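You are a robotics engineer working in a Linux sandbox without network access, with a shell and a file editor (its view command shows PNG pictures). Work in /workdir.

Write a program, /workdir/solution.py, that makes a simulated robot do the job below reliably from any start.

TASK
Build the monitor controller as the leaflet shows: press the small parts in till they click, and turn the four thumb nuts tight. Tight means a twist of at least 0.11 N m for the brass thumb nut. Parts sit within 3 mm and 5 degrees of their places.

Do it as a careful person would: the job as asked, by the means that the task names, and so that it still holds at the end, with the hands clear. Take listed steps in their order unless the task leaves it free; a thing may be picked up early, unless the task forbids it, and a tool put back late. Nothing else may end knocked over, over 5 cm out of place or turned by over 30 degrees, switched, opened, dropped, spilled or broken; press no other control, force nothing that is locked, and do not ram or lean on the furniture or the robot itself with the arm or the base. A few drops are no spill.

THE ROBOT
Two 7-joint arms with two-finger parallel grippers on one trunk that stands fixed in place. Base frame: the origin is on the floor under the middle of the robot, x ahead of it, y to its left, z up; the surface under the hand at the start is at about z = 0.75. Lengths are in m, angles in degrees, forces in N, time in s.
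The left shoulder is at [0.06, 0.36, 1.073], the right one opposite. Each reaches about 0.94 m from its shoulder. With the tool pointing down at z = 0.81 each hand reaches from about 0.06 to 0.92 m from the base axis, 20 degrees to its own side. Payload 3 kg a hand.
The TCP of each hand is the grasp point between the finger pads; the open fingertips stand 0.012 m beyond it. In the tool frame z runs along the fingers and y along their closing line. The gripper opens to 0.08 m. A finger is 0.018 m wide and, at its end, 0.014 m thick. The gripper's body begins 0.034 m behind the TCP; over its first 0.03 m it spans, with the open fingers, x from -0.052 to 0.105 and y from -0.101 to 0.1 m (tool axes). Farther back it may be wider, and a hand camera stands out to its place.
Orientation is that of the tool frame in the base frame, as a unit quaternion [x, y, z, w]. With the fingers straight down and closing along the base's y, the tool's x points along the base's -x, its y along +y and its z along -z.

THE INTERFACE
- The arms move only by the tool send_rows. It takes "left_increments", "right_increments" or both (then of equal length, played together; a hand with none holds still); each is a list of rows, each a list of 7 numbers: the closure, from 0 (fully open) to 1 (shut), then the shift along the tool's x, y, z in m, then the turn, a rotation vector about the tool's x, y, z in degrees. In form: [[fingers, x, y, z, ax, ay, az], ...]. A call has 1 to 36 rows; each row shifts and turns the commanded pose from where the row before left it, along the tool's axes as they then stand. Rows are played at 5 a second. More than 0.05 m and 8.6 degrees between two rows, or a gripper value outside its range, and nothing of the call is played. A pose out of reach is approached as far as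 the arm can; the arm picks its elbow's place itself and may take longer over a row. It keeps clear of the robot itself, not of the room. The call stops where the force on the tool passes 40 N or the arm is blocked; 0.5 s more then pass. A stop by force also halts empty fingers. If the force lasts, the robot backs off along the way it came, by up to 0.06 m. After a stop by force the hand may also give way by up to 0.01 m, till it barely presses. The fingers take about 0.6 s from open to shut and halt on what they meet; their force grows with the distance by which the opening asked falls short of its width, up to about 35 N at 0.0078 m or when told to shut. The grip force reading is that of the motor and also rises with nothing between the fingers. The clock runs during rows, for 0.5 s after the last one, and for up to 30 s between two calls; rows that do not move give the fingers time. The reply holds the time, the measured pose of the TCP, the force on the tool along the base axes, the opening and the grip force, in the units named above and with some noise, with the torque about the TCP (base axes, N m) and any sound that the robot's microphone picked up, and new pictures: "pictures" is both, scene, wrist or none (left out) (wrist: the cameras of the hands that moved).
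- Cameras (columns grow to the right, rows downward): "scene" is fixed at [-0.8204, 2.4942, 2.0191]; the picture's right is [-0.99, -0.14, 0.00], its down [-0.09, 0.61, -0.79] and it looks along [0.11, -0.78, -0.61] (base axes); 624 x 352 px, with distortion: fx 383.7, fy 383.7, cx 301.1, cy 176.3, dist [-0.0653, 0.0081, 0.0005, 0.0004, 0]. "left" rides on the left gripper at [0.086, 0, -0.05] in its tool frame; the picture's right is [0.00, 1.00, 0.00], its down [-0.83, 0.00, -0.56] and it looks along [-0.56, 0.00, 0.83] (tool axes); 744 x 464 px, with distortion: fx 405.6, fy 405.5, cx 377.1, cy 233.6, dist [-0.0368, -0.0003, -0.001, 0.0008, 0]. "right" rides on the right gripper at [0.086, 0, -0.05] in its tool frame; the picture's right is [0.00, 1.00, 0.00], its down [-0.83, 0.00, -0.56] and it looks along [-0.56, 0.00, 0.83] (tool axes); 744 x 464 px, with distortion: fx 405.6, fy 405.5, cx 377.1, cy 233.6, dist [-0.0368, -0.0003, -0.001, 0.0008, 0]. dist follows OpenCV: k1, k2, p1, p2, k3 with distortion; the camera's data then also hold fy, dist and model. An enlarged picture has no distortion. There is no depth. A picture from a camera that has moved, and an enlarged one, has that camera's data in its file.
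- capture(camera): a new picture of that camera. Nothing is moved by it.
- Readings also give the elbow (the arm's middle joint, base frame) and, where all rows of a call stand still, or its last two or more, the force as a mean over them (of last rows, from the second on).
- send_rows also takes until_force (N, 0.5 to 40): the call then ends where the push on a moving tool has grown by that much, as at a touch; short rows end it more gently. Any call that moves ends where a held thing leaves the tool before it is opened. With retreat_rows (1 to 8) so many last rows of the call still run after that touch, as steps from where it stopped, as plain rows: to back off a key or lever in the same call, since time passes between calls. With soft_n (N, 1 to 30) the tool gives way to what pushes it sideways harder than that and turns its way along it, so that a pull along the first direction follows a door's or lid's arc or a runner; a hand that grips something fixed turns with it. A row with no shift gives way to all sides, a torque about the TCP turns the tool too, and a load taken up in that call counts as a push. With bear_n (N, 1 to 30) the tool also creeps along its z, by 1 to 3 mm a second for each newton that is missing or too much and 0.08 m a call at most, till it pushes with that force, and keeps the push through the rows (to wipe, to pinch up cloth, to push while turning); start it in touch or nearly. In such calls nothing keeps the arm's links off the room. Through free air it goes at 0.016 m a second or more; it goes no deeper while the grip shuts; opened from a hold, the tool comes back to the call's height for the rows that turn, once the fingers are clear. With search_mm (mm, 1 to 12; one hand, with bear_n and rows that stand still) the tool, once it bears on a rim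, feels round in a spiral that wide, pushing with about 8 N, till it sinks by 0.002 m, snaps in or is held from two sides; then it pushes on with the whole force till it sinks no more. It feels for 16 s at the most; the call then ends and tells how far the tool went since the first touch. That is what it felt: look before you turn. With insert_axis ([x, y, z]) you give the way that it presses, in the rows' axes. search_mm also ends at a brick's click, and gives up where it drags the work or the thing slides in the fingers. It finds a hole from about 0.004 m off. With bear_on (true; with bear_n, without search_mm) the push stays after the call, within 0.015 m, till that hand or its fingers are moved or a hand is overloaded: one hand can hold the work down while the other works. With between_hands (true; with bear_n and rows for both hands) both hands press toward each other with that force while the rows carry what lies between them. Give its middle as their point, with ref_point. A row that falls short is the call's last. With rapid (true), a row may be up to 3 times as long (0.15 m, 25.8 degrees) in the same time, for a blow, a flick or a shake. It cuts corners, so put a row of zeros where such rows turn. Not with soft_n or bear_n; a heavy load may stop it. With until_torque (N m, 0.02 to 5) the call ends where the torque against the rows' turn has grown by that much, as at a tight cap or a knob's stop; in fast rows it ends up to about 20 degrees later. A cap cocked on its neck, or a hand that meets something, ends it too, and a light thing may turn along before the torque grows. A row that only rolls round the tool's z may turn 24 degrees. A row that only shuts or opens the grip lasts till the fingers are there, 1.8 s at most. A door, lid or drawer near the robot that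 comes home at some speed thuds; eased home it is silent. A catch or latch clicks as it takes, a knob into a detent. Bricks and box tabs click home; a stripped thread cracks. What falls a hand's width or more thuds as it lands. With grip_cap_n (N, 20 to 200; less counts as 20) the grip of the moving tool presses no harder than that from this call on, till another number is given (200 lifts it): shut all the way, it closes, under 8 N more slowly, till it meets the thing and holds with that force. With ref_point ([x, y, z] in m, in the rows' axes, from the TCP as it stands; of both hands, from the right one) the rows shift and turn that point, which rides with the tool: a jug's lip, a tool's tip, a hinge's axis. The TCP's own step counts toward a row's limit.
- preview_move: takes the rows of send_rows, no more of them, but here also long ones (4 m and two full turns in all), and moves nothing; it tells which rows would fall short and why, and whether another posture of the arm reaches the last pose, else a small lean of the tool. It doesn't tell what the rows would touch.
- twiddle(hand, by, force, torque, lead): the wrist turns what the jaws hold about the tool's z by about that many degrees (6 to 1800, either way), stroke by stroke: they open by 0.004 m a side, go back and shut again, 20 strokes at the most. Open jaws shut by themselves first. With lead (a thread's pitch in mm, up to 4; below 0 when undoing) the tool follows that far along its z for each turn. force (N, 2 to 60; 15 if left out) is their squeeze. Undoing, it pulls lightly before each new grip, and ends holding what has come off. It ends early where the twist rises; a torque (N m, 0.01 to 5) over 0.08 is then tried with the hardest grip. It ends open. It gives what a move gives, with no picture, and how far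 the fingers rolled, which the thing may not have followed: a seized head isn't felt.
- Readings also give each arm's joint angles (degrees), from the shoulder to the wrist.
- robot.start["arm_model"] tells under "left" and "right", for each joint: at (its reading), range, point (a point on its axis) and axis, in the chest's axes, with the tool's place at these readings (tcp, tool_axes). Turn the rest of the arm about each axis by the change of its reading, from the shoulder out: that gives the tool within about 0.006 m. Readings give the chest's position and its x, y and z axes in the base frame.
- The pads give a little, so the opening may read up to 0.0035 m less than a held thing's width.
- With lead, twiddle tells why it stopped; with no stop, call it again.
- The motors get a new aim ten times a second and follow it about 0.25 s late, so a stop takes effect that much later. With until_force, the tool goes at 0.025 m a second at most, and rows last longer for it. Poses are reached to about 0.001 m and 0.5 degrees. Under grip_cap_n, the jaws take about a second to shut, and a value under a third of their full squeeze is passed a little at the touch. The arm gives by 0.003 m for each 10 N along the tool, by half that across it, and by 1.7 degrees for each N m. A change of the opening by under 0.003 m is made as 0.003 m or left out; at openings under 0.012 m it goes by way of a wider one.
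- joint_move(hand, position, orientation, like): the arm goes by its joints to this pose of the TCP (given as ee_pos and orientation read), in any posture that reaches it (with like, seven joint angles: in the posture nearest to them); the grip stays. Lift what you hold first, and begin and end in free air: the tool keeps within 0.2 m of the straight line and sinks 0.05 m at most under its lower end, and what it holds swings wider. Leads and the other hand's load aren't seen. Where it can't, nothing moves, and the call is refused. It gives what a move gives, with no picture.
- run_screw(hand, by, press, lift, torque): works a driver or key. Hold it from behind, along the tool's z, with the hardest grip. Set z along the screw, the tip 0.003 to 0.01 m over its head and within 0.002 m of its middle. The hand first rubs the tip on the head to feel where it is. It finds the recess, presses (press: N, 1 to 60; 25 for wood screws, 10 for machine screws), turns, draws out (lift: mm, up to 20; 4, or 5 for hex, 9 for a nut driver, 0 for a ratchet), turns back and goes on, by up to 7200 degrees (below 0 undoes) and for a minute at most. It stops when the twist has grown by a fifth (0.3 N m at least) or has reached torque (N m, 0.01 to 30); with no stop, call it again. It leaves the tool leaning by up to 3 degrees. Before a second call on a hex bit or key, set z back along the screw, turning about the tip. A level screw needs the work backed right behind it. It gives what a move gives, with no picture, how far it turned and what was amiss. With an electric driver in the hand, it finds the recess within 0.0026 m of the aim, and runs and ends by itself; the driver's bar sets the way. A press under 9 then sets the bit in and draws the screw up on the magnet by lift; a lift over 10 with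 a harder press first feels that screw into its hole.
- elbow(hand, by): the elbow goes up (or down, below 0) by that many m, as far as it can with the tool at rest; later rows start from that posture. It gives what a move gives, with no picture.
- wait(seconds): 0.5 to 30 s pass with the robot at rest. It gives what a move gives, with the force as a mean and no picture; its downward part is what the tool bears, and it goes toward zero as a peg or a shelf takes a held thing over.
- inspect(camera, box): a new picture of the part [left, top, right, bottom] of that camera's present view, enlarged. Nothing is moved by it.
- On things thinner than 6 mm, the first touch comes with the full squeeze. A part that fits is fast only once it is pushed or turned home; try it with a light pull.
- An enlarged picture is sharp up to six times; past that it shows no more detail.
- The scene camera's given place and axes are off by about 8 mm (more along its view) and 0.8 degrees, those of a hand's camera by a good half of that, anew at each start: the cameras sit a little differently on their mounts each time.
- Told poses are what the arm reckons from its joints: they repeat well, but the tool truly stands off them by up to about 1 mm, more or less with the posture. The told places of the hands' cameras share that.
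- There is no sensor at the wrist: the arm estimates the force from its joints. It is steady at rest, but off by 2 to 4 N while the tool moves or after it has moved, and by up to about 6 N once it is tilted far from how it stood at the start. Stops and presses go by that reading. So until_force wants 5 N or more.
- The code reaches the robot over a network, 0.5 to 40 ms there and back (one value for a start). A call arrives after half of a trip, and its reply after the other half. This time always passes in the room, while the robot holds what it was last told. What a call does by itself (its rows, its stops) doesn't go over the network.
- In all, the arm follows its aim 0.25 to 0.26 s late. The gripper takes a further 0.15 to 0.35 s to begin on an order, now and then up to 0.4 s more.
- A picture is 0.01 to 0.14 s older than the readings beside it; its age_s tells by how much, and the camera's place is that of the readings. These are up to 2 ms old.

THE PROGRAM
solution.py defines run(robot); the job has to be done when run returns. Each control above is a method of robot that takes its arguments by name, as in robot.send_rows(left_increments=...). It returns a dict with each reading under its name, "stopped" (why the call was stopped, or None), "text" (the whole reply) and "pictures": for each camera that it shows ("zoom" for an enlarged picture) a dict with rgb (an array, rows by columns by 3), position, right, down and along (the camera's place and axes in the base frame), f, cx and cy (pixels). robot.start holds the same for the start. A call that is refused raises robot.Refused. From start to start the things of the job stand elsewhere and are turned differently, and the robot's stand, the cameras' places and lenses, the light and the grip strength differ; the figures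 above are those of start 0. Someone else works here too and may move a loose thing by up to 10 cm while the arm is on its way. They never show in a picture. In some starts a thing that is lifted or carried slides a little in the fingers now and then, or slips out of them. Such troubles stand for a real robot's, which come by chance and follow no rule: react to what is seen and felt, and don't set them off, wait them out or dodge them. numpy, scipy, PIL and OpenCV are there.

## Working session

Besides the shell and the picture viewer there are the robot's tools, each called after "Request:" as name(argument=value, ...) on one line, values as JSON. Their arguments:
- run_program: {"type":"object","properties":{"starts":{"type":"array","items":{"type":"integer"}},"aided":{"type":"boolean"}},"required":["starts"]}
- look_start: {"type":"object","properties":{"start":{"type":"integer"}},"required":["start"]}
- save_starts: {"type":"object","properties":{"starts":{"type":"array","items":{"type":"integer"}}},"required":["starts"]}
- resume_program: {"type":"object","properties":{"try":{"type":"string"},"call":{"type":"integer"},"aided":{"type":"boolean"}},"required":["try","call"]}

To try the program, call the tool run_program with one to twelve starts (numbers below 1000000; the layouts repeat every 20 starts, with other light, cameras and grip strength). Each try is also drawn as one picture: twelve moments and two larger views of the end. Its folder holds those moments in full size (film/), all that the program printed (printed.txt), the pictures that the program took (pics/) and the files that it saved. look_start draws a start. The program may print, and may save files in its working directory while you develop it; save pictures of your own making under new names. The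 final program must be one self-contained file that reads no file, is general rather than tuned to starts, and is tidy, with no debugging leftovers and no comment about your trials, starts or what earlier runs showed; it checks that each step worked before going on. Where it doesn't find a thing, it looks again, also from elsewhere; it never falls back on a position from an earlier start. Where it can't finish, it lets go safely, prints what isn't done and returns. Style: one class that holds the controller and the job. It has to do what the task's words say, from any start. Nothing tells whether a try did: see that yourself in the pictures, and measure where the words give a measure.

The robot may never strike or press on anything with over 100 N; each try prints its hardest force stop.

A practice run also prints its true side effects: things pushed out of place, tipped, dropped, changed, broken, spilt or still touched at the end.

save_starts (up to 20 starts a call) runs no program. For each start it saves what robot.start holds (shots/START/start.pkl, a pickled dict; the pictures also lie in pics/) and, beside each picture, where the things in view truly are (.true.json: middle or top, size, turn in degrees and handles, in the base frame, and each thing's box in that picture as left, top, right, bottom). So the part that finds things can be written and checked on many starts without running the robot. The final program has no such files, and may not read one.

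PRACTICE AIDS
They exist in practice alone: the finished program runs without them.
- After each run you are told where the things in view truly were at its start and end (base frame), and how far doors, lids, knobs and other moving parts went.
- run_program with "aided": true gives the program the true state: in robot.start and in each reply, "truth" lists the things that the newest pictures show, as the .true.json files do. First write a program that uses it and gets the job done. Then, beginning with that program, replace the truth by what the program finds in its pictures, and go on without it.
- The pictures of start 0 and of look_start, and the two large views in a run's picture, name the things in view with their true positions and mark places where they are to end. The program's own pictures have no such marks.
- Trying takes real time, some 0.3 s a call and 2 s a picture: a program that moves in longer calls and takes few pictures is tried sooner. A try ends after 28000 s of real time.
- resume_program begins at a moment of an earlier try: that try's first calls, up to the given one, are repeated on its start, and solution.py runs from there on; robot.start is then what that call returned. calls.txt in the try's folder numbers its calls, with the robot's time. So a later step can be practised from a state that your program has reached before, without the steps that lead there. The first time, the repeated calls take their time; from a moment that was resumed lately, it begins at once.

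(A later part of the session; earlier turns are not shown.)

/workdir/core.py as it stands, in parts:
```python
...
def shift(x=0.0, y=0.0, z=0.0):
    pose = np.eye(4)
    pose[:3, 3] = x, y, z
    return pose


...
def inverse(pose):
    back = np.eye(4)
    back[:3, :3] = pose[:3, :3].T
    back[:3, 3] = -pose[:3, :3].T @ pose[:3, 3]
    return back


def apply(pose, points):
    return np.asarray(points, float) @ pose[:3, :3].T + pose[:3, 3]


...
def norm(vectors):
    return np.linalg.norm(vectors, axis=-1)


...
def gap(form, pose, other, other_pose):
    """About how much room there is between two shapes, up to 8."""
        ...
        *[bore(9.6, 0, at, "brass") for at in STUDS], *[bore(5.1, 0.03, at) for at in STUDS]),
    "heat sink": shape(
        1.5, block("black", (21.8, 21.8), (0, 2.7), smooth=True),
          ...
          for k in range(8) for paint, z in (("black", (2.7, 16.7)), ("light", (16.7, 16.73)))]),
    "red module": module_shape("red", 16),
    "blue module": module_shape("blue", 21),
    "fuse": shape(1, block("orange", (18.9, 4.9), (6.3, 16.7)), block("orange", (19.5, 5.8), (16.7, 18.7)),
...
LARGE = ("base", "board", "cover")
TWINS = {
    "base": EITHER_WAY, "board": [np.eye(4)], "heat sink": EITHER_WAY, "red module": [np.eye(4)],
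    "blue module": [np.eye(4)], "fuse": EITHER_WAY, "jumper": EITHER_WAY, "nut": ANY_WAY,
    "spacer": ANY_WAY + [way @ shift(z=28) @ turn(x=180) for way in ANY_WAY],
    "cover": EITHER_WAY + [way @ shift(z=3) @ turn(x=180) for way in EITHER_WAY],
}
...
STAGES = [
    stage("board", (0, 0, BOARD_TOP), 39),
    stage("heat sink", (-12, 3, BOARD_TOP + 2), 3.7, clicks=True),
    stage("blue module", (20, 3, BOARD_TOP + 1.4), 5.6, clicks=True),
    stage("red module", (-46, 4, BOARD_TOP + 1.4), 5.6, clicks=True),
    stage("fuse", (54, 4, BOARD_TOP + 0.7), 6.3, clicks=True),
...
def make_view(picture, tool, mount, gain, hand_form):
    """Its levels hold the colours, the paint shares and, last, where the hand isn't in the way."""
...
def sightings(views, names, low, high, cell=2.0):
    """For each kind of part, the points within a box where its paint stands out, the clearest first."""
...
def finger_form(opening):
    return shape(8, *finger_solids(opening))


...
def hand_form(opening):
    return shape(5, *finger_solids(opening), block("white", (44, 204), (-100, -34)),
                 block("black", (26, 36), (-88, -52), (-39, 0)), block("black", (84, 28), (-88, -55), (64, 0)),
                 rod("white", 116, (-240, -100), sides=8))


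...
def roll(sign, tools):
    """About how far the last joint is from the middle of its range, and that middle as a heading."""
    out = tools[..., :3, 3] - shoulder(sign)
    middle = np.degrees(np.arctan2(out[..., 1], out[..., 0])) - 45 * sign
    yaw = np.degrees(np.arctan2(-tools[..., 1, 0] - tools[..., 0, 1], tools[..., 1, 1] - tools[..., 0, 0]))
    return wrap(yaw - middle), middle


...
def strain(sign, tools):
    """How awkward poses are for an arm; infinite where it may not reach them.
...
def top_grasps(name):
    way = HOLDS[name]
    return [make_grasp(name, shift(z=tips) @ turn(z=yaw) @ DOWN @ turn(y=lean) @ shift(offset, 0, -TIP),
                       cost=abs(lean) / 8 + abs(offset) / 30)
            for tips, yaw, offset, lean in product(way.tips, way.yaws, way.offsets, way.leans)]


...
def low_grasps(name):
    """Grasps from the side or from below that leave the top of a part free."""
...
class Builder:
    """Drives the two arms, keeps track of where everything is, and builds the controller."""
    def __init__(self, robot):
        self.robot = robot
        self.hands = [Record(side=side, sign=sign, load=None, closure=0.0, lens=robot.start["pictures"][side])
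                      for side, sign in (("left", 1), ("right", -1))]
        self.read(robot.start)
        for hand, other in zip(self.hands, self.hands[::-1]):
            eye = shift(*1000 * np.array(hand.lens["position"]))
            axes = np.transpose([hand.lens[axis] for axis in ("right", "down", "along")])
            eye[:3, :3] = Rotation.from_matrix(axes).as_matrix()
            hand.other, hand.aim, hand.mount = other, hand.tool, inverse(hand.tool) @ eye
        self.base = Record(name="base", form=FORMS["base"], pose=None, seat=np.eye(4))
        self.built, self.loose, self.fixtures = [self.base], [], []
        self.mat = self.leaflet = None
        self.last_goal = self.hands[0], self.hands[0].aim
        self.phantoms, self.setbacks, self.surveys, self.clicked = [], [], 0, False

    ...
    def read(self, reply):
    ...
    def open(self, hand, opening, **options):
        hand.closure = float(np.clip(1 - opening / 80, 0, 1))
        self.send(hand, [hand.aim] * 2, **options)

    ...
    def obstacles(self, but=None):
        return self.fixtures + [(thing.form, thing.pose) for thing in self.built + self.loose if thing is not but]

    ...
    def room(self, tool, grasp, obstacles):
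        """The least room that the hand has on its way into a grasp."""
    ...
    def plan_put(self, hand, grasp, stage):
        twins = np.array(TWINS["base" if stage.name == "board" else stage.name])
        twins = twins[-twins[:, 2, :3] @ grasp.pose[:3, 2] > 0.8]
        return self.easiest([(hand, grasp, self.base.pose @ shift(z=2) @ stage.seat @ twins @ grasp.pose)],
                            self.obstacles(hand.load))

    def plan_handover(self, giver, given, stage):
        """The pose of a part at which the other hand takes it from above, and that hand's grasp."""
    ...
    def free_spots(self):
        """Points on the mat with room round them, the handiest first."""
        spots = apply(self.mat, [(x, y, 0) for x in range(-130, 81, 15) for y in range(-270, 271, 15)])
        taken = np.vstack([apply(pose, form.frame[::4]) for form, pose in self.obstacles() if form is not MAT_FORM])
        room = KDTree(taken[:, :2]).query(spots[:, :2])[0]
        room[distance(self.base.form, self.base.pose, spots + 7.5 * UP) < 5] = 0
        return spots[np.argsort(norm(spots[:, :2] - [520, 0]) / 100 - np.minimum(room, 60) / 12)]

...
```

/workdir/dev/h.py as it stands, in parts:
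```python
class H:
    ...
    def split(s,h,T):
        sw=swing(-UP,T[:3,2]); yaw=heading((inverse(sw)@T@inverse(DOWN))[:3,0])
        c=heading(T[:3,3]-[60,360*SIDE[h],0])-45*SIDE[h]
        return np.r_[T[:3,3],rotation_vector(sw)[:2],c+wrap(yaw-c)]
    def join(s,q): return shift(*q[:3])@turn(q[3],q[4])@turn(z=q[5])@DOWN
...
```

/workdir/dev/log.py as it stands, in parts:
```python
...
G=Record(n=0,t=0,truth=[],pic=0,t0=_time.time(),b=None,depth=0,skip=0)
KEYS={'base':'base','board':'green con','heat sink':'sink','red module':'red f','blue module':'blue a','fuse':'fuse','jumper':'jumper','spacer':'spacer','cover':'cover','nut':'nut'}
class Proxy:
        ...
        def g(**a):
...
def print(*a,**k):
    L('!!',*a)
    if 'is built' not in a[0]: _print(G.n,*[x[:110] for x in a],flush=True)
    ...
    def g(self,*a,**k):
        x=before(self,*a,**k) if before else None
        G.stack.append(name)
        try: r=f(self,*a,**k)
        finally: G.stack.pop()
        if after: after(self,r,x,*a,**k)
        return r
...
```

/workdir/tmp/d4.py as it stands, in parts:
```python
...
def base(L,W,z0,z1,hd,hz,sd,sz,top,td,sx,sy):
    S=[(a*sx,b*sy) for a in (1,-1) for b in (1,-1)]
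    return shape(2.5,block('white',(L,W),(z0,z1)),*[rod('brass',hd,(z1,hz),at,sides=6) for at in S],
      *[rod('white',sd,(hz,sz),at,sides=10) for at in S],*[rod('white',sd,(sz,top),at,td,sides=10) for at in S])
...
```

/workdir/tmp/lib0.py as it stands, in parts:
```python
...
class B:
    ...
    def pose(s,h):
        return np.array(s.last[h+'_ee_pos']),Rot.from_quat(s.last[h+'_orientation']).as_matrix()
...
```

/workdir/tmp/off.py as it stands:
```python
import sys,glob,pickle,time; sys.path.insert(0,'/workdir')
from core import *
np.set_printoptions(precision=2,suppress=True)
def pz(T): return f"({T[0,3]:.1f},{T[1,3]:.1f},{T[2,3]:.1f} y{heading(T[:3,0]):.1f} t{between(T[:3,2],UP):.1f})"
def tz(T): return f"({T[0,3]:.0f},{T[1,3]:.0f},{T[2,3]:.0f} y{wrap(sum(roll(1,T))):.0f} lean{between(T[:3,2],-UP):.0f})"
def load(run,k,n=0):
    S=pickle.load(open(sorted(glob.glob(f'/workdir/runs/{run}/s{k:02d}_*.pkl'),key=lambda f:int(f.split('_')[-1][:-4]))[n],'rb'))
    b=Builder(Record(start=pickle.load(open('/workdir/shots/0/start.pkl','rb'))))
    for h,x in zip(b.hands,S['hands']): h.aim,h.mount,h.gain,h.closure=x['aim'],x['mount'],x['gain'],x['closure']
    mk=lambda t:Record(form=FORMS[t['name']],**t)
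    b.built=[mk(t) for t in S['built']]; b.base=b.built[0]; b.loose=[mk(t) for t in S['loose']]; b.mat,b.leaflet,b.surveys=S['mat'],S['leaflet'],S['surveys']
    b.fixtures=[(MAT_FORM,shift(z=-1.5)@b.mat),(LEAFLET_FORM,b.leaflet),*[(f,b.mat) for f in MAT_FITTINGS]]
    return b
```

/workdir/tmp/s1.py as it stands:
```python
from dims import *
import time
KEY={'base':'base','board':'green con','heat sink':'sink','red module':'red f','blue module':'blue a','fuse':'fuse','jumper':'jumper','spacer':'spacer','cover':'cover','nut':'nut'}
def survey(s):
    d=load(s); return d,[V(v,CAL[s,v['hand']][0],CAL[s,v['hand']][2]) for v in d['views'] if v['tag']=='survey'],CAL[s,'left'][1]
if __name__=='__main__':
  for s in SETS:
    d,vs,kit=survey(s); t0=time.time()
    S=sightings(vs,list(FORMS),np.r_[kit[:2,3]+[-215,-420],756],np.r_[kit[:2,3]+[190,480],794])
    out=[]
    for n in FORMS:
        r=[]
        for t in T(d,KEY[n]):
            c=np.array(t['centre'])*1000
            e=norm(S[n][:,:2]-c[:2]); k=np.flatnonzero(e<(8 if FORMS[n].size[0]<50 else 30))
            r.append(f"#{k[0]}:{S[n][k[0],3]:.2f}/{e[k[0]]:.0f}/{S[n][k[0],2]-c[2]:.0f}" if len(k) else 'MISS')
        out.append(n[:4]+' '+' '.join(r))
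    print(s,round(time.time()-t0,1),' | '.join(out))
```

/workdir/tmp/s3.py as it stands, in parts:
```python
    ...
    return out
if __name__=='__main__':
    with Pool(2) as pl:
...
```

```bash
cd /workdir/tmp && cat > bench.py <<'EOF'
from off import *
import json,re,os
from PIL import Image
KEYS={'base':'base','board':'green con','heat sink':'sink','red module':'red f','blue module':'blue a','fuse':'fuse','jumper':'jumper','spacer':'spacer','cover':'cover','nut':'nut'}
def layout(s):
    out=[]
    for f in glob.glob(f'/workdir/shots/{s%20}/pics/*.true.json'):
        d=json.load(open(f)); d=d if isinstance(d,list) else d.get('things',d.get('truth'))
        for t in d:
            n=[k for k,v in KEYS.items() if v in t['name']]; c=np.array(t.get('centre',t.get('middle')))*1000
            if n and not any(a==n[0] and norm(b-c)<8 for a,b in out): out.append((n[0],c))
    return out
def surveys(run):
    return [int(l.split()[0]) for l in open(f'/workdir/runs/{run}/log.txt') if l.split()[1]=='stock']
def get(run,n):
    """builder in the state before the survey that ends with call n, and its views"""
    fs=sorted(glob.glob(f'/workdir/runs/{run}/s*_*.pkl'),key=lambda f:int(f.split('_')[-1][:-4]))
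    prev=[f for f in fs if int(f.split('_')[-1][:-4])<n]; f=prev[-1] if prev else fs[0]
    k=int(f.split('/')[-1][1:3]); same=[g for g in fs if g.split('/')[-1][:3]==f.split('/')[-1][:3]]
    b=load(run,k,same.index(f)); b.surveys+=bool(prev)
    if not prev: b.loose=[]; b.base.pose=None
    zs=sorted(glob.glob(f'/workdir/runs/{run}/pics/*_zoom.json'),key=lambda f:int(f.split('/')[-1].split('_')[0]))
    zs=[z for z in zs if int(z.split('/')[-1].split('_')[0])<=n][-8:]
    nominal=Builder(Record(start=pickle.load(open('/workdir/shots/0/start.pkl','rb')))).hands
    views=[]
    for i,z in enumerate(zs):
        p=json.load(open(z)); p['rgb']=np.array(Image.open(z[:-4]+'png').convert('RGB')); h=b.hands[i//4]
        eye=shift(*1000*np.array(p['position'])); eye[:3,:3]=Rotation.from_matrix(np.transpose([p[a] for a in('right','down','along')])).as_matrix()
        views.append(make_view(p,eye@inverse(nominal[i//4].mount),h.mount,h.gain,finger_form(80)))
    return b,views
RUNS=[r.split('/')[-1] for r in sorted(glob.glob('/workdir/runs/045_*'))]
if __name__=='__main__':
    for s in range(20): print(s,len(layout(s)),end='; ')
    print([(r,len(surveys(r))) for r in RUNS])
EOF
python3 bench.py; sed -n 1,30p s3.py | cut -c1-200; ls ../runs | tr '\n' ' ' | cut -c1-900
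```

```text
0 8; 1 16; 2 13; 3 15; 4 16; 5 15; 6 15; 7 14; 8 9; 9 16; 10 16; 11 14; 12 16; 13 16; 14 13; 15 15; 16 16; 17 16; 18 13; 19 15; [('045_start0', 8), ('045_start1', 13), ('045_start10', 0), ('045_start2', 10), ('045_start3', 1), ('045_start4', 4), ('045_start5', 1), ('045_start6', 3), ('045_start8', 8), ('045_start9', 1)]
from s1 import *
from multiprocessing import Pool
cv2.setNumThreads(1)
def ground(kit,p): return MAT if (abs(apply(inverse(kit),p)[:2])<[160,320]).all() else TABLE
def job(s):
    d,vs,kit=survey(s); out=[]
    S=sightings(vs,list(FORMS),np.r_[kit[:2,3]+[-195,-420],756],np.r_[kit[:2,3]+[186,450],794])
    for n,F in FORMS.items():
        if len(sys.argv)>2 and n not in sys.argv[2:]: continue
        big=F.size[0]>50
        for k,p in enumerate(S[n][:{'spacer':30,'nut':7,'cover':5}.get(n,3)]):
            p=p[:3].copy()
            if big: p[2]=MAT+7
            v=best_views(vs,p)
            if not v: continue
            t1=time.time(); f=search(v,n,p,45 if big else 4,ground(kit,p)+(8 if n=='cover' else 0))
            out.append(dict(s=s,n=n,k=k,f=f,dt=time.time()-t1,kit=kit,truth=T(d,KEY[n]),p=p))
    return out
def zjob(s):
    d=load(s); kit=CAL[s,'left'][1]; out=[]; rng=np.random.default_rng(s)
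    for n,F in FORMS.items():
        if len(sys.argv)>2 and n not in sys.argv[2:]: continue
        big=F.size[0]>50
        for t in T(d,KEY[n]):
            c=np.array(t['centre'])*1000
            v=[V(v,CAL[s,v['hand']][0],CAL[s,v['hand']][2]) for v in d['views'] if v['tag']==t['name'] and norm(v['target']-c)<9][:2]
            p=np.r_[c[:2],t['foot_top_z'][1]*1000-2 if not big else MAT+8]+rng.normal(size=3)*1.5
            if not v: continue
            t1=time.time(); f=search(v,n,p,15 if big else 4,ground(kit,p)+(8 if n=='cover' else 0))
            out.append(dict(s=s,n=n,k=0,f=f,dt=time.time()-t1,kit=kit,truth=[t],p=p))
002_start1 003_start0 004_start0 005_start7 006_start7 007_start7 008_start7 009_start20 009_start21 010_start22 010_start23 010_start24 010_start26 010_start28 010_start30 010_start36 010_start38 011_start7 012_start7 013_start7 014_start7 015_start7 016_start7 017_start7 018_start7 019_start7 020_start7 021_start7 022_start7 023_start7 024_start8 025_start7 026_start7 027_start7 028_start7 029_start7 030_start4 031_start7 032_start7 033_start7 034_start7 035_start7 036_start7 037_start7 038_start7 039_start7 040_start7 041_start7 042_start7 043_start7 044_start7 045_start0 045_start1 045_start10 045_start2 045_start3 045_start4 045_start5 045_start6 045_start8 045_start9 
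```

```bash
cd /workdir/tmp && cat > b1.py <<'EOF'
from bench import *
from multiprocessing import Pool
cv2.setNumThreads(1)
EXTRA={0:[('board',(428,184,770)),('cover',(570,205,767)),('spacer',(500,259,771)),('spacer',(431,-73,771)),('spacer',(494,321,764)),('heat sink',(365,55,759)),('blue module',(491,-193,760)),('fuse',(423,80,760)),('nut',(471,32,763)),('nut',(421,-180,762))]}
def truth(run):
    s=int(run.split('start')[1]); T=layout(s)
    for n,c in EXTRA.get(s%20,[]):
        if not any(a==n and norm(b-c)<8 for a,b in T): T.append((n,np.array(c,float)))
    return T
JOBS=[(r,n) for r in RUNS for n in surveys(r)[:3]]
def job(a):
    run,n=a; b,views=get(run,n); T=truth(run)
    wanted={s.name for s in STAGES[len(b.built)-1:]}|{'base'}
    seen=sightings(views,wanted,b.mat[:3,3]+[-195,-420,-1],b.mat[:3,3]+[186,450,37])
    out=[]
    for name,c in T:
        if name in wanted:
            d=norm(seen[name][:,:2]-c[:2]); k=np.flatnonzero(d<(45 if name in LARGE else 14))
            r=int(k[0]) if len(k) else 99
            if r>={'spacer':10,'nut':4}.get(name,1): out.append(f"{name}{c[:2].round().astype(int).tolist()}#{r}"+(f"({seen[name][r,3]:.2f}/{seen[name][0,3]:.2f}@{(seen[name][0,:2]-b.mat[:2,3]).round().astype(int).tolist()})" if r<99 else ''))
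    return f"{run[4:]} {n}: "+' '.join(out)
if __name__=='__main__':
    with Pool(2) as p:
        for l in p.imap(job,JOBS): print(l,flush=True)
EOF
time python3 b1.py
```

```text
start0 34: board[428, 184]#99 spacer[646, -75]#13(0.36/0.56@[-57, 332]) cover[570, 205]#2(0.43/0.43@[185, -130]) jumper[658, -171]#6(0.29/0.47@[37, -284]) heat sink[365, 55]#2(0.37/0.43@[-115, 190]) blue module[491, -193]#1(0.33/0.47@[-99, 216]) nut[421, -180]#17(0.15/0.48@[41, -286])
start0 75: board[428, 184]#1(0.27/0.32@[-195, 200]) red module[640, -268]#99 jumper[658, -171]#5(0.25/0.35@[-81, 46]) nut[675, -294]#99 nut[589, -294]#99 spacer[431, -73]#37(0.25/0.50@[-57, 334]) heat sink[365, 55]#99 blue module[491, -193]#99 nut[421, -180]#99
start0 118: board[428, 184]#1(0.26/0.30@[-177, 202]) nut[589, -294]#10(0.28/0.53@[113, -170]) spacer[431, -73]#34(0.28/0.78@[-17, -214]) heat sink[365, 55]#3(0.29/0.43@[-115, 196]) nut[421, -180]#99
start1 33: spacer[810, 375]#24(0.30/0.48@[-21, -208]) spacer[767, 442]#15(0.33/0.48@[-21, -208]) spacer[769, 117]#14(0.33/0.48@[-21, -208]) cover[666, 260]#2(0.44/0.49@[185, -136]) jumper[769, -125]#6(0.20/0.42@[7, -286]) nut[510, -185]#9(0.20/0.51@[7, -286])
start1 111: base[673, 5]#99 spacer[810, 375]#79(0.18/0.65@[-5, -160]) spacer[767, 442]#91(0.15/0.65@[-5, -160]) spacer[769, 117]#99 spacer[638, 117]#24(0.35/0.65@[-5, -160]) cover[666, 260]#8(0.16/0.28@[-7, -76]) heat sink[492, 49]#99 red module[636, -135]#99 blue module[758, -204]#99 fuse[498, -129]#4(0.30/0.34@[-125, 62]) jumper[769, -125]#99 nut[510, -185]#99 nut[656, -243]#99
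start1 252: base[673, 5]#99 spacer[810, 375]#99 spacer[767, 442]#99 spacer[769, 117]#99 spacer[638, 117]#99 cover[666, 260]#10(0.19/0.38@[185, -140]) fuse[498, -129]#99 jumper[769, -125]#99 nut[478, -20]#99 nut[510, -185]#99 nut[578, -145]#99 nut[656, -243]#99
start2 33: spacer[748, 232]#12(0.31/0.43@[-63, 322]) spacer[524, 82]#20(0.28/0.43@[-63, 322]) spacer[718, 143]#17(0.29/0.43@[-63, 322]) cover[666, 210]#1(0.46/0.49@[185, -138]) blue module[721, -179]#1(0.34/0.39@[-119, 172]) jumper[768, -188]#11(0.17/0.32@[-173, -64]) nut[582, -190]#7(0.24/0.35@[-171, -66])
start2 163: base[661, 7]#9(0.10/0.25@[-191, 20]) spacer[593, 313]#99 spacer[748, 232]#99 spacer[524, 82]#99 spacer[718, 143]#43(0.25/0.72@[-183, 112]) cover[666, 210]#5(0.17/0.22@[45, 64]) red module[612, -279]#99 blue module[721, -179]#3(0.29/0.48@[7, -12]) jumper[768, -188]#1(0.30/0.39@[49, 58]) nut[668, -246]#99 nut[582, -190]#99
start2 514: base[661, 7]#99 spacer[593, 313]#99 spacer[748, 232]#99 spacer[524, 82]#99 spacer[718, 143]#19(0.39/0.64@[-41, -148]) cover[666, 210]#12(0.12/0.28@[77, -72]) nut[668, -246]#99 nut[582, -190]#99
start3 32: spacer[736, 483]#22(0.30/0.55@[-17, -210]) cover[657, 307]#2(0.45/0.48@[185, 178])
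start4 32: spacer[871, 115]#13(0.35/0.61@[83, 366]) cover[716, 160]#2(0.47/0.48@[185, -176]) heat sink[865, -247]#1(0.44/0.53@[-135, 100]) jumper[642, -274]#2(0.36/0.49@[33, -286]) nut[816, -323]#5(0.36/0.53@[33, -286])
start4 89: spacer[871, 115]#34(0.26/0.79@[15, 388]) spacer[781, -92]#36(0.26/0.79@[15, 388]) cover[716, 160]#6(0.32/0.42@[185, 112]) heat sink[865, -247]#99 red module[788, -274]#99 blue module[662, -367]#99 jumper[642, -274]#99 nut[728, -339]#99 nut[641, -233]#99 nut[816, -323]#99
start4 166: base[698, -55]#99 spacer[784, 312]#99 spacer[717, 338]#99 spacer[871, 115]#99 spacer[781, -92]#15(0.43/0.64@[-195, -76]) cover[716, 160]#99 heat sink[865, -247]#1(0.42/0.43@[127, -66]) red module[788, -274]#99 blue module[662, -367]#99 fuse[763, -130]#1(0.47/0.49@[-195, -18]) jumper[642, -274]#99 nut[728, -339]#99 nut[641, -233]#6(0.33/0.51@[123, -62]) nut[816, -323]#99
start5 33: spacer[660, 405]#13(0.32/0.46@[-95, -270]) spacer[703, 158]#16(0.31/0.46@[-95, -270]) cover[616, 260]#1(0.44/0.46@[185, 176]) heat sink[729, 105]#1(0.46/0.48@[-79, 226]) blue module[545, -114]#1(0.33/0.43@[-107, 236]) jumper[703, -228]#2(0.29/0.35@[167, 414]) nut[733, -179]#6(0.31/0.37@[113, -128])
start6 32: spacer[734, 106]#12(0.34/0.71@[61, 316]) spacer[699, 195]#10(0.36/0.71@[61, 316]) cover[616, 310]#1(0.43/0.45@[185, 188]) blue module[584, -152]#1(0.35/0.44@[-107, 246])
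start6 687: base[577, 132]#99 nut[417, 38]#99 nut[712, -213]#99 nut[738, -117]#99
start6 732: base[577, 132]#99 nut[417, 38]#99 nut[712, -213]#99 nut[738, -117]#6(0.27/0.38@[109, -152]) nut[626, -87]#99
start8 34: spacer[636, 247]#25(0.26/0.57@[-105, -266]) cover[516, 210]#1(0.44/0.47@[185, -134])
start8 94: base[565, -61]#99 board[416, 184]#2(0.27/0.37@[31, -66]) spacer[636, 247]#97(0.22/1.10@[-195, 220]) spacer[471, -59]#99 cover[516, 210]#2(0.35/0.37@[183, -92]) jumper[485, -272]#99 nut[619, -204]#99 nut[578, -199]#99
start8 140: base[565, -61]#99 board[416, 184]#99 spacer[533, 393]#40(0.29/0.60@[129, 250])
start9 33: spacer[845, 208]#13(0.35/0.62@[-7, 420]) jumper[566, -243]#1(0.44/0.48@[-65, -298]) nut[564, -197]#4(0.42/0.55@[-63, -300])
real	0m23.984s
user	0m42.505s
sys	0m2.169s
```

```bash
cd /workdir && grep inspect runs/045_start1/calls.txt | sed -n '1,32p' | awk '{printf $1" "}'; echo; ls runs/045_start1/pics | grep zoom.json | sort -n | head -32 | cut -d_ -f1 | tr '\n' ' '; grep stock runs/045_start1/log.txt | head -2 | cut -c1-20
```

```text
5 10 14 16 19 21 26 28 31 33 40 43 46 49 56 61 67 68 71 72 80 81 92 94 97 99 104 106 109 111 118 121 
006 012 017 019 023 025 031 033 037 039 048 051 055 058 067 073 080 081 085 086 096 097 109 112 115 117 123 125 129 131 139 143   33 stock 241 s (67
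 111 stock 131 s (67
```

```bash
cd /workdir/tmp && python3 - <<'EOF'
s=open('bench.py').read()
s=s.replace("""    zs=[z for z in zs if int(z.split('/')[-1].split('_')[0])<=n][-8:]
""","""    zs=zs[:sum('inspect' in l and int(l.split()[0])<=n for l in open(f'/workdir/runs/{run}/calls.txt'))][-8:]
""")
open('bench.py','w').write(s)
EOF
python3 b1.py
```

```text
start0 34: board[428, 184]#99 cover[570, 205]#2(0.43/0.44@[185, -134]) jumper[658, -171]#2(0.53/0.55@[37, -284]) heat sink[365, 55]#2(0.37/0.45@[-113, 190]) blue module[491, -193]#1(0.41/0.48@[-99, 216]) nut[421, -180]#4(0.39/0.56@[39, -284])
start0 75: board[428, 184]#99 jumper[658, -171]#2(0.53/0.55@[37, -284]) heat sink[365, 55]#1(0.40/0.41@[-157, 222]) blue module[491, -193]#1(0.43/0.46@[-91, 214]) nut[421, -180]#6(0.30/0.56@[39, -286])
start0 118: board[428, 184]#99 cover[570, 205]#2(0.43/0.44@[185, 184]) jumper[658, -171]#1(0.53/0.53@[125, -284]) heat sink[365, 55]#2(0.39/0.49@[-113, 190]) blue module[491, -193]#1(0.40/0.48@[-101, 216]) nut[421, -180]#4(0.38/0.55@[39, -284])
start1 33: spacer[810, 375]#10(0.40/0.70@[-21, -210]) spacer[769, 117]#11(0.39/0.70@[-21, -210]) cover[666, 260]#2(0.45/0.49@[185, -128]) jumper[769, -125]#7(0.24/0.45@[9, -292]) nut[478, -20]#4(0.35/0.55@[7, -288]) nut[510, -185]#6(0.31/0.55@[7, -288])
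start1 111: base[673, 5]#99 spacer[810, 375]#27(0.35/0.73@[-21, -212]) spacer[769, 117]#23(0.37/0.73@[-21, -212]) heat sink[492, 49]#1(0.44/0.52@[13, -42]) jumper[769, -125]#2(0.32/0.49@[5, -288]) nut[478, -20]#4(0.37/0.55@[7, -290]) nut[510, -185]#5(0.31/0.55@[7, -290])
start1 252: base[673, 5]#99 spacer[810, 375]#19(0.37/0.65@[-19, -210]) spacer[767, 442]#11(0.41/0.65@[-19, -210]) spacer[769, 117]#22(0.37/0.65@[-19, -210]) red module[636, -135]#99 jumper[769, -125]#1(0.38/0.41@[9, -290]) nut[478, -20]#6(0.31/0.52@[123, -174]) nut[578, -145]#4(0.37/0.52@[123, -174])
start2 33: cover[666, 210]#1(0.46/0.49@[185, -136]) heat sink[637, -113]#1(0.50/0.52@[-147, 180]) blue module[721, -179]#1(0.47/0.48@[-117, 176]) jumper[768, -188]#1(0.41/0.51@[19, -240])
start2 163: base[661, 7]#99 cover[666, 210]#1(0.47/0.48@[185, -134]) blue module[721, -179]#99 jumper[768, -188]#1(0.41/0.52@[19, -240])
start2 514: base[661, 7]#99 spacer[748, 232]#99 spacer[524, 82]#99 spacer[718, 143]#99 cover[666, 210]#1(0.47/0.50@[185, -140])
start3 32: cover[657, 307]#2(0.44/0.49@[185, -134]) blue module[614, -191]#1(0.45/0.48@[-139, 222])
start4 32: spacer[871, 115]#16(0.36/0.86@[19, 392]) cover[716, 160]#2(0.47/0.47@[185, -162]) heat sink[865, -247]#1(0.46/0.53@[-137, 102])
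start4 89: spacer[871, 115]#12(0.40/1.00@[19, 392]) heat sink[865, -247]#1(0.48/0.52@[-137, 102])
start4 166: base[698, -55]#99 spacer[871, 115]#24(0.35/0.72@[-21, -210]) cover[716, 160]#1(0.46/0.47@[185, -162]) heat sink[865, -247]#1(0.46/0.53@[3, 10])
start5 33: cover[616, 260]#1(0.45/0.46@[185, 176]) blue module[545, -114]#1(0.39/0.45@[-109, 236])
start6 32: spacer[734, 106]#10(0.40/0.83@[-33, 310]) cover[616, 310]#1(0.41/0.45@[185, 180]) blue module[584, -152]#1(0.44/0.44@[-107, 246])
start6 687: base[577, 132]#99 nut[417, 38]#99 nut[738, -117]#99 nut[626, -87]#99
start6 732: base[577, 132]#99 nut[417, 38]#99 nut[738, -117]#99 nut[626, -87]#99
start8 34: spacer[636, 247]#16(0.37/0.73@[-95, -270]) cover[516, 210]#1(0.44/0.48@[185, -136])
start8 94: base[565, -61]#99 board[416, 184]#99 spacer[636, 247]#10(0.43/0.81@[-95, -206])
start8 140: base[565, -61]#99 board[416, 184]#99 spacer[636, 247]#25(0.37/0.72@[-19, -210])
start9 33: spacer[845, 208]#23(0.34/0.87@[-27, 378]) nut[564, -197]#4(0.39/0.55@[-63, -300])
```

```bash
cd /workdir/tmp && cat > e.py <<'EOF'
from off import *
b=load('045_start4',5); st=STAGES[4]
print(pz(b.base.pose),[ (t.name,apply(t.pose,t.form.middle).round().tolist()) for t in b.loose if t.name=='spacer'])
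obs=b.obstacles(); names=['mat','leaflet','bars','holders','pins','pins2']+[t.name for t in b.built+b.loose]
for g in top_grasps('fuse'):
    for tw in TWINS['fuse']:
        T=b.base.pose@shift(z=2)@st.seat@tw@g.pose
        print(tz(T),g.opening,g.touch,[round(float(strain(h.sign,T)),1) for h in b.hands],[round(float(roll(h.sign,T)[0])) for h in b.hands],sorted((round(float(b.room(T,g,[o])),1),n) for o,n in zip(obs,names))[:2])
EOF
python3 e.py
```

```text
(699.3,-54.2,756.6 y-90.1 t0.2) [('spacer', [781.0, -93.0, 771.0]), ('spacer', [872.0, 114.0, 764.0]), ('spacer', [785.0, 311.0, 764.0]), ('spacer', [717.0, 337.0, 764.0])]
(703,-108,799 y-90 lean0) 13 72 [inf, 3.5] [-9, -156] [(-3.2, 'base'), (6.7, 'board')]
(703,-108,799 y90 lean0) 13 72 [inf, 0.0] [171, 24] [(-3.2, 'base'), (6.7, 'board')]
(703,-114,799 y-90 lean0) 13 43 [inf, 3.5] [-9, -156] [(-4.4, 'base'), (7.5, 'board')]
(703,-103,799 y90 lean0) 13 43 [inf, 0.0] [171, 23] [(1.8, 'base'), (3.7, 'board')]
(703,-103,799 y-90 lean0) 13 43 [inf, 3.6] [-9, -157] [(1.8, 'base'), (3.7, 'board')]
(703,-114,799 y90 lean0) 13 43 [inf, 0.0] [171, 24] [(-4.4, 'base'), (7.5, 'board')]
```

```bash
cd /workdir/tmp && cat > e.py <<'EOF'
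from off import *
b=load('045_start4',5); st=STAGES[4]
print(b.free_spots()[:3])
th=[t for t in b.loose if t.name=='fuse'][0]
for g in low_grasps('fuse'):
    print(g.pose[:3,3].round(1),g.pose[:3,2].round(1),g.pose[:3,1].round(1),g.touch,round(g.cost,1),[round(float(b.plan_handover(h,g,st).cost),1) for h in b.hands],
      [[round(gap(hand_form(round(g.width)),g.pose,hand_form(t.opening),tw@t.pose),1) for tw in TWINS['fuse']] for t in top_grasps('fuse')])
print([[round(float(b.plan_put(h,g,st).cost),1) for g in top_grasps('fuse')] for h in b.hands])
EOF
python3 e.py | sed 's/np.float64//g'
```

```text
[[568.71   4.95 757.  ]
 [568.7  -10.05 757.  ]
 [568.72  19.95 757.  ]]
[-8.2  0.   1.3] [1. 0. 0.] [0. 1. 0.] 36 1.0 [7.4, inf] [[(1.5), (1.5)], [(1.5), (-0.0)], [(-0.0), (1.5)]]
[-9.7  0.   1.3] [1. 0. 0.] [0. 1. 0.] 25 1.4 [5.7, inf] [[(1.5), (1.5)], [(1.5), (1.2)], [(1.2), (1.5)]]
[-11.2   0.    1.3] [1. 0. 0.] [0. 1. 0.] 22 1.5 [5.5, inf] [[(1.5), (1.5)], [(1.5), (1.5)], [(1.5), (1.5)]]
[-0.  -8.2  1.3] [0. 1. 0.] [-1.  0.  0.] 20 1.7 [5.8, inf] [[(1.5), (1.5)], [(1.5), (1.5)], [(1.5), (1.5)]]
[-0.  -9.7  1.3] [0. 1. 0.] [-1.  0.  0.] 16 2.0 [5.8, inf] [[(1.5), (1.5)], [(1.5), (1.5)], [(1.5), (1.5)]]
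[ -0.  -11.2   1.3] [0. 1. 0.] [-1.  0.  0.] 12 2.5 [5.8, inf] [[(1.5), (1.5)], [(1.5), (1.5)], [(1.5), (1.5)]]
[ 8.2 -0.   1.3] [-1.  0.  0.] [-0. -1.  0.] 36 1.0 [7.4, inf] [[(1.5), (1.5)], [(-0.0), (1.5)], [(1.5), (-0.0)]]
[ 9.7 -0.   1.3] [-1.  0.  0.] [-0. -1.  0.] 25 1.4 [5.7, inf] [[(1.5), (1.5)], [(1.2), (1.5)], [(1.5), (1.2)]]
[11.2 -0.   1.3] [-1.  0.  0.] [-0. -1.  0.] 22 1.5 [5.5, inf] [[(1.5), (1.5)], [(1.5), (1.5)], [(1.5), (1.5)]]
[0.  8.2 1.3] [-0. -1.  0.] [ 1. -0.  0.] 20 1.7 [5.8, inf] [[(1.5), (1.5)], [(1.5), (1.5)], [(1.5), (1.5)]]
[0.  9.7 1.3] [-0. -1.  0.] [ 1. -0.  0.] 16 2.0 [5.8, inf] [[(1.5), (1.5)], [(1.5), (1.5)], [(1.5), (1.5)]]
[ 0.  11.2  1.3] [-0. -1.  0.] [ 1. -0.  0.] 12 2.5 [5.8, inf] [[(1.5), (1.5)], [(1.5), (1.5)], [(1.5), (1.5)]]
[ 0.   0.  -1.4] [0. 0. 1.] [0. 1. 0.] 48 0.8 [inf, inf] [[(1.5), (1.5)], [(1.5), (1.5)], [(1.5), (1.5)]]
[[inf, inf, inf], [inf, 1.6, 5.1]]
```

```bash
cd /workdir && ls && wc -l src/*.py && cat src/00_head.py src/15_parts.py
```

```text
core.py
dev
mk.py
pics
res.py
runs
shots
solution.py
src
start0
sub.py
tmp
   82 src/00_head.py
  112 src/10_shapes.py
   90 src/15_parts.py
  121 src/20_vision.py
  227 src/25_search.py
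  167 src/30_hand.py
  685 src/40_builder.py
 1484 total
"""Builds the monitor controller with two arms and their hand cameras.

Lengths are in mm, angles in degrees, forces in N. A pose is a 4 x 4 matrix, in the robot's
base frame unless its name says otherwise.
"""
import re
from functools import cache
from itertools import combinations, permutations, product
from types import SimpleNamespace as Record

import cv2
import numpy as np
from scipy.spatial import KDTree
from scipy.spatial.transform import Rotation


def shift(x=0.0, y=0.0, z=0.0):
    pose = np.eye(4)
    pose[:3, 3] = x, y, z
    return pose


def turn(x=0.0, y=0.0, z=0.0):
    """The pose of a rotation vector."""
    pose = np.eye(4)
    pose[:3, :3] = cv2.Rodrigues(np.radians([x, y, z], dtype=float))[0]
    return pose


def inverse(pose):
    back = np.eye(4)
    back[:3, :3] = pose[:3, :3].T
    back[:3, 3] = -pose[:3, :3].T @ pose[:3, 3]
    return back


def apply(pose, points):
    return np.asarray(points, float) @ pose[:3, :3].T + pose[:3, 3]


def placed(pose, point):
    """The same orientation at another point."""
    return shift(*(np.asarray(point) - pose[:3, 3])) @ pose


def rotation_vector(pose):
    return Rotation.from_matrix(pose[:3, :3]).as_rotvec(degrees=True)


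def norm(vectors):
    return np.linalg.norm(vectors, axis=-1)


def unit(vectors):
    return vectors / (norm(vectors)[..., None] + 1e-12)


def heading(vector):
    return np.degrees(np.arctan2(vector[1], vector[0]))


def wrap(angle, period=360):
    return (angle + period / 2) % period - period / 2


def between(a, b):
    """The angle between two directions."""
    return np.degrees(np.arccos(np.clip(unit(np.asarray(a, float)) @ unit(np.asarray(b, float)), -1, 1)))


def swing(a, b):
    """The shortest turn that takes direction a to direction b."""
    return turn(*(unit(np.cross(a, b)) * between(a, b)))


UP = np.array([0.0, 0.0, 1.0])
DOWN = turn(y=180)
TABLE = 750.0
MAT = TABLE + 7.0
TIP = 11.7


# The kit. A part's z points up as it is built in; a small part's origin is the middle of its underside.

STUDS = list(product((-63, 63), (-22, 22)))
BOARD_TOP = 16.6
EITHER_WAY = [np.eye(4), turn(z=180)]
CUBE_WAYS = np.array([turn(*way) for way in Rotation.create_group("O").as_rotvec(degrees=True)])
ANY_WAY = [turn(z=angle) for angle in range(0, 360, 15)]


def module_shape(paint, width):
    return shape(1, block(paint, (width - 0.2, 5.9), (5.7, 21.6)), block("brass", (width - 4.9, 2.4), (0, 5.7)),
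                 block("black", (0.61 * width - 3, 0.2), (11.6, 17.8), (0, -3.1)))


def bore(diameter, z, at=(0, 0), paint="dark"):
    return rod(paint, diameter, (z, z + 0.03), at, sides=12)


FORMS = {
    "base": shape(
        3, block("white", (168.6, 83), (7.3, 7.8)), block("black", (130, 44), (0, 7.3)),
        *[rod("brass", 9, (7.8, 15), at, sides=6) for at in STUDS],
        *[rod("white", 4, (15, 54), at, sides=10) for at in STUDS]),
    "board": shape(
        2.5, block("green", (139.7, 57.7), (-1.6, 0)), block("white", (26.5, 26.5), (0, 5), (-12, 3)),
        block("black", (21.5, 21.5), (5, 5.03), (-12, 3), smooth=True),
        block("black", (15.9, 7.2), (0, 7), (-46, 4)), block("white", (21, 7.4), (0, 7), (20, 3)),
        block("orange", (19.4, 6.6), (0, 7), (54, 4)), block("green", (10.9, 8.9), (0, 7), (42.5, 20.5)),
        block("blue", (30.7, 10.7), (0, 12.4), (-26, -23.5)), block("white", (14.2, 10.5), (0, 6), (6, -23.5)),
        block("black", (8.6, 12.6), (0, 10.8), (34, -22.5)),
        *[bore(9.6, 0, at, "brass") for at in STUDS], *[bore(5.1, 0.03, at) for at in STUDS]),
    "heat sink": shape(
        1.5, block("black", (21.8, 21.8), (0, 2.7), smooth=True),
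        *[block(paint, (1.08, 21.8), z, ((k - 3.5) * 2.96, 0), smooth=True)
          for k in range(8) for paint, z in (("black", (2.7, 16.7)), ("light", (16.7, 16.73)))]),
    "red module": module_shape("red", 16),
    "blue module": module_shape("blue", 21),
    "fuse": shape(1, block("orange", (18.9, 4.9), (6.3, 16.7)), block("orange", (19.5, 5.8), (16.7, 18.7)),
                  *[block("white", (5.3, 1.2), (0, 6.3), (x, 0)) for x in (-4.6, 4.6)]),
    "jumper": shape(1, block("yellow", (10, 8.4), (5.7, 21.8), top_size=(11, 6.2)),
                    block("black", (6.9, 4.8), (0, 5.7))),
    "spacer": shape(2, rod("white", 12.1, (0.3, 27.7)), bore(5, 27.3), bore(5, 0.7), sheer=0.8),
    "cover": shape(2.5, block("dark", (146, 58), (0, 3), smooth=True),
                   *[bore(5.3, 1.5, at, "mat") for at in STUDS], sheer=2),
    "nut": shape(2, rod("brass", 18.5, (5.5, 11.3)), rod("brass", 9, (0.2, 5.5)), bore(4.6, 11.3), bore(4.4, 0.5),
                 sheer=0.8),
}
ROUND = ("spacer", "nut")
LARGE = ("base", "board", "cover")
TWINS = {
    "base": EITHER_WAY, "board": [np.eye(4)], "heat sink": EITHER_WAY, "red module": [np.eye(4)],
    "blue module": [np.eye(4)], "fuse": EITHER_WAY, "jumper": EITHER_WAY, "nut": ANY_WAY,
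    "spacer": ANY_WAY + [way @ shift(z=28) @ turn(x=180) for way in ANY_WAY],
    "cover": EITHER_WAY + [way @ shift(z=3) @ turn(x=180) for way in EITHER_WAY],
}
HEAT_SINK_HULL = shape(1.5, block("black", (21.8, 21.8), (0, 16.7), smooth=True))
MAT_FORM = shape(10, block("mat", (320, 640), (-7, 0)))
LEAFLET_FORM = shape(10, block("white", (3, 420), (0, 297), smooth=True))
LEAFLET_ON_MAT = shift(190, 0, -7) @ turn(y=27)
MAT_FITTINGS = [  # bars, holders and pins, in the frame of the mat
    shape(3, *[block("pink", (40, 8), (0, 8), at) for at in product((17.5, -86), (180, 250))]),
    shape(3, block("pink", (16, 30), (0, 8), (-21, -145)), block("pink", (20, 22), (0, 8), (-21, -210)),
          block("pink", (17, 26), (0, 8), (-96, -210)), block("pink", (17, 31), (0, 8), (-96, -275))),
    shape(2, *[rod("white", 3, (0, 8), (98.5, y), sides=6) for y in (144, 190, 236, 282)]),
    shape(2, *[rod("white", 3, (0, 5), (69, y), sides=6) for y in (-140, -188, -236, -284)]),
]
USUAL_UP = {"red module": (0, -1, 0), "blue module": (0, -1, 0), "fuse": (0, 1, 0), "jumper": (0, 1, 0)}


def stage(name, at, depth, clicks=False):
    """A part's seat in the frame of the base, and how far above it the part meets its guide."""
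    return Record(name=name, seat=shift(*at), depth=depth, clicks=clicks)


STAGES = [
    stage("board", (0, 0, BOARD_TOP), 39),
    stage("heat sink", (-12, 3, BOARD_TOP + 2), 3.7, clicks=True),
    stage("blue module", (20, 3, BOARD_TOP + 1.4), 5.6, clicks=True),
    stage("red module", (-46, 4, BOARD_TOP + 1.4), 5.6, clicks=True),
    stage("fuse", (54, 4, BOARD_TOP + 0.7), 6.3, clicks=True),
    stage("jumper", (42.5, 20.5, BOARD_TOP + 1.3), 5.7, clicks=True),
    *[stage("spacer", (*stud, BOARD_TOP), 37.4) for stud in STUDS],
    stage("cover", (0, 0, BOARD_TOP + 28), 9.4),
    *[stage("nut", (*stud, BOARD_TOP + 31), 6.4) for stud in STUDS],
]
TRIES = [(0, 0), (0, 0), (0.8, 0), (-0.8, 0), (0, 0.7), (0, -0.7), (1.6, 0), (-1.6, 0)]
PITCH = 0.7
TWIST = 0.22
```

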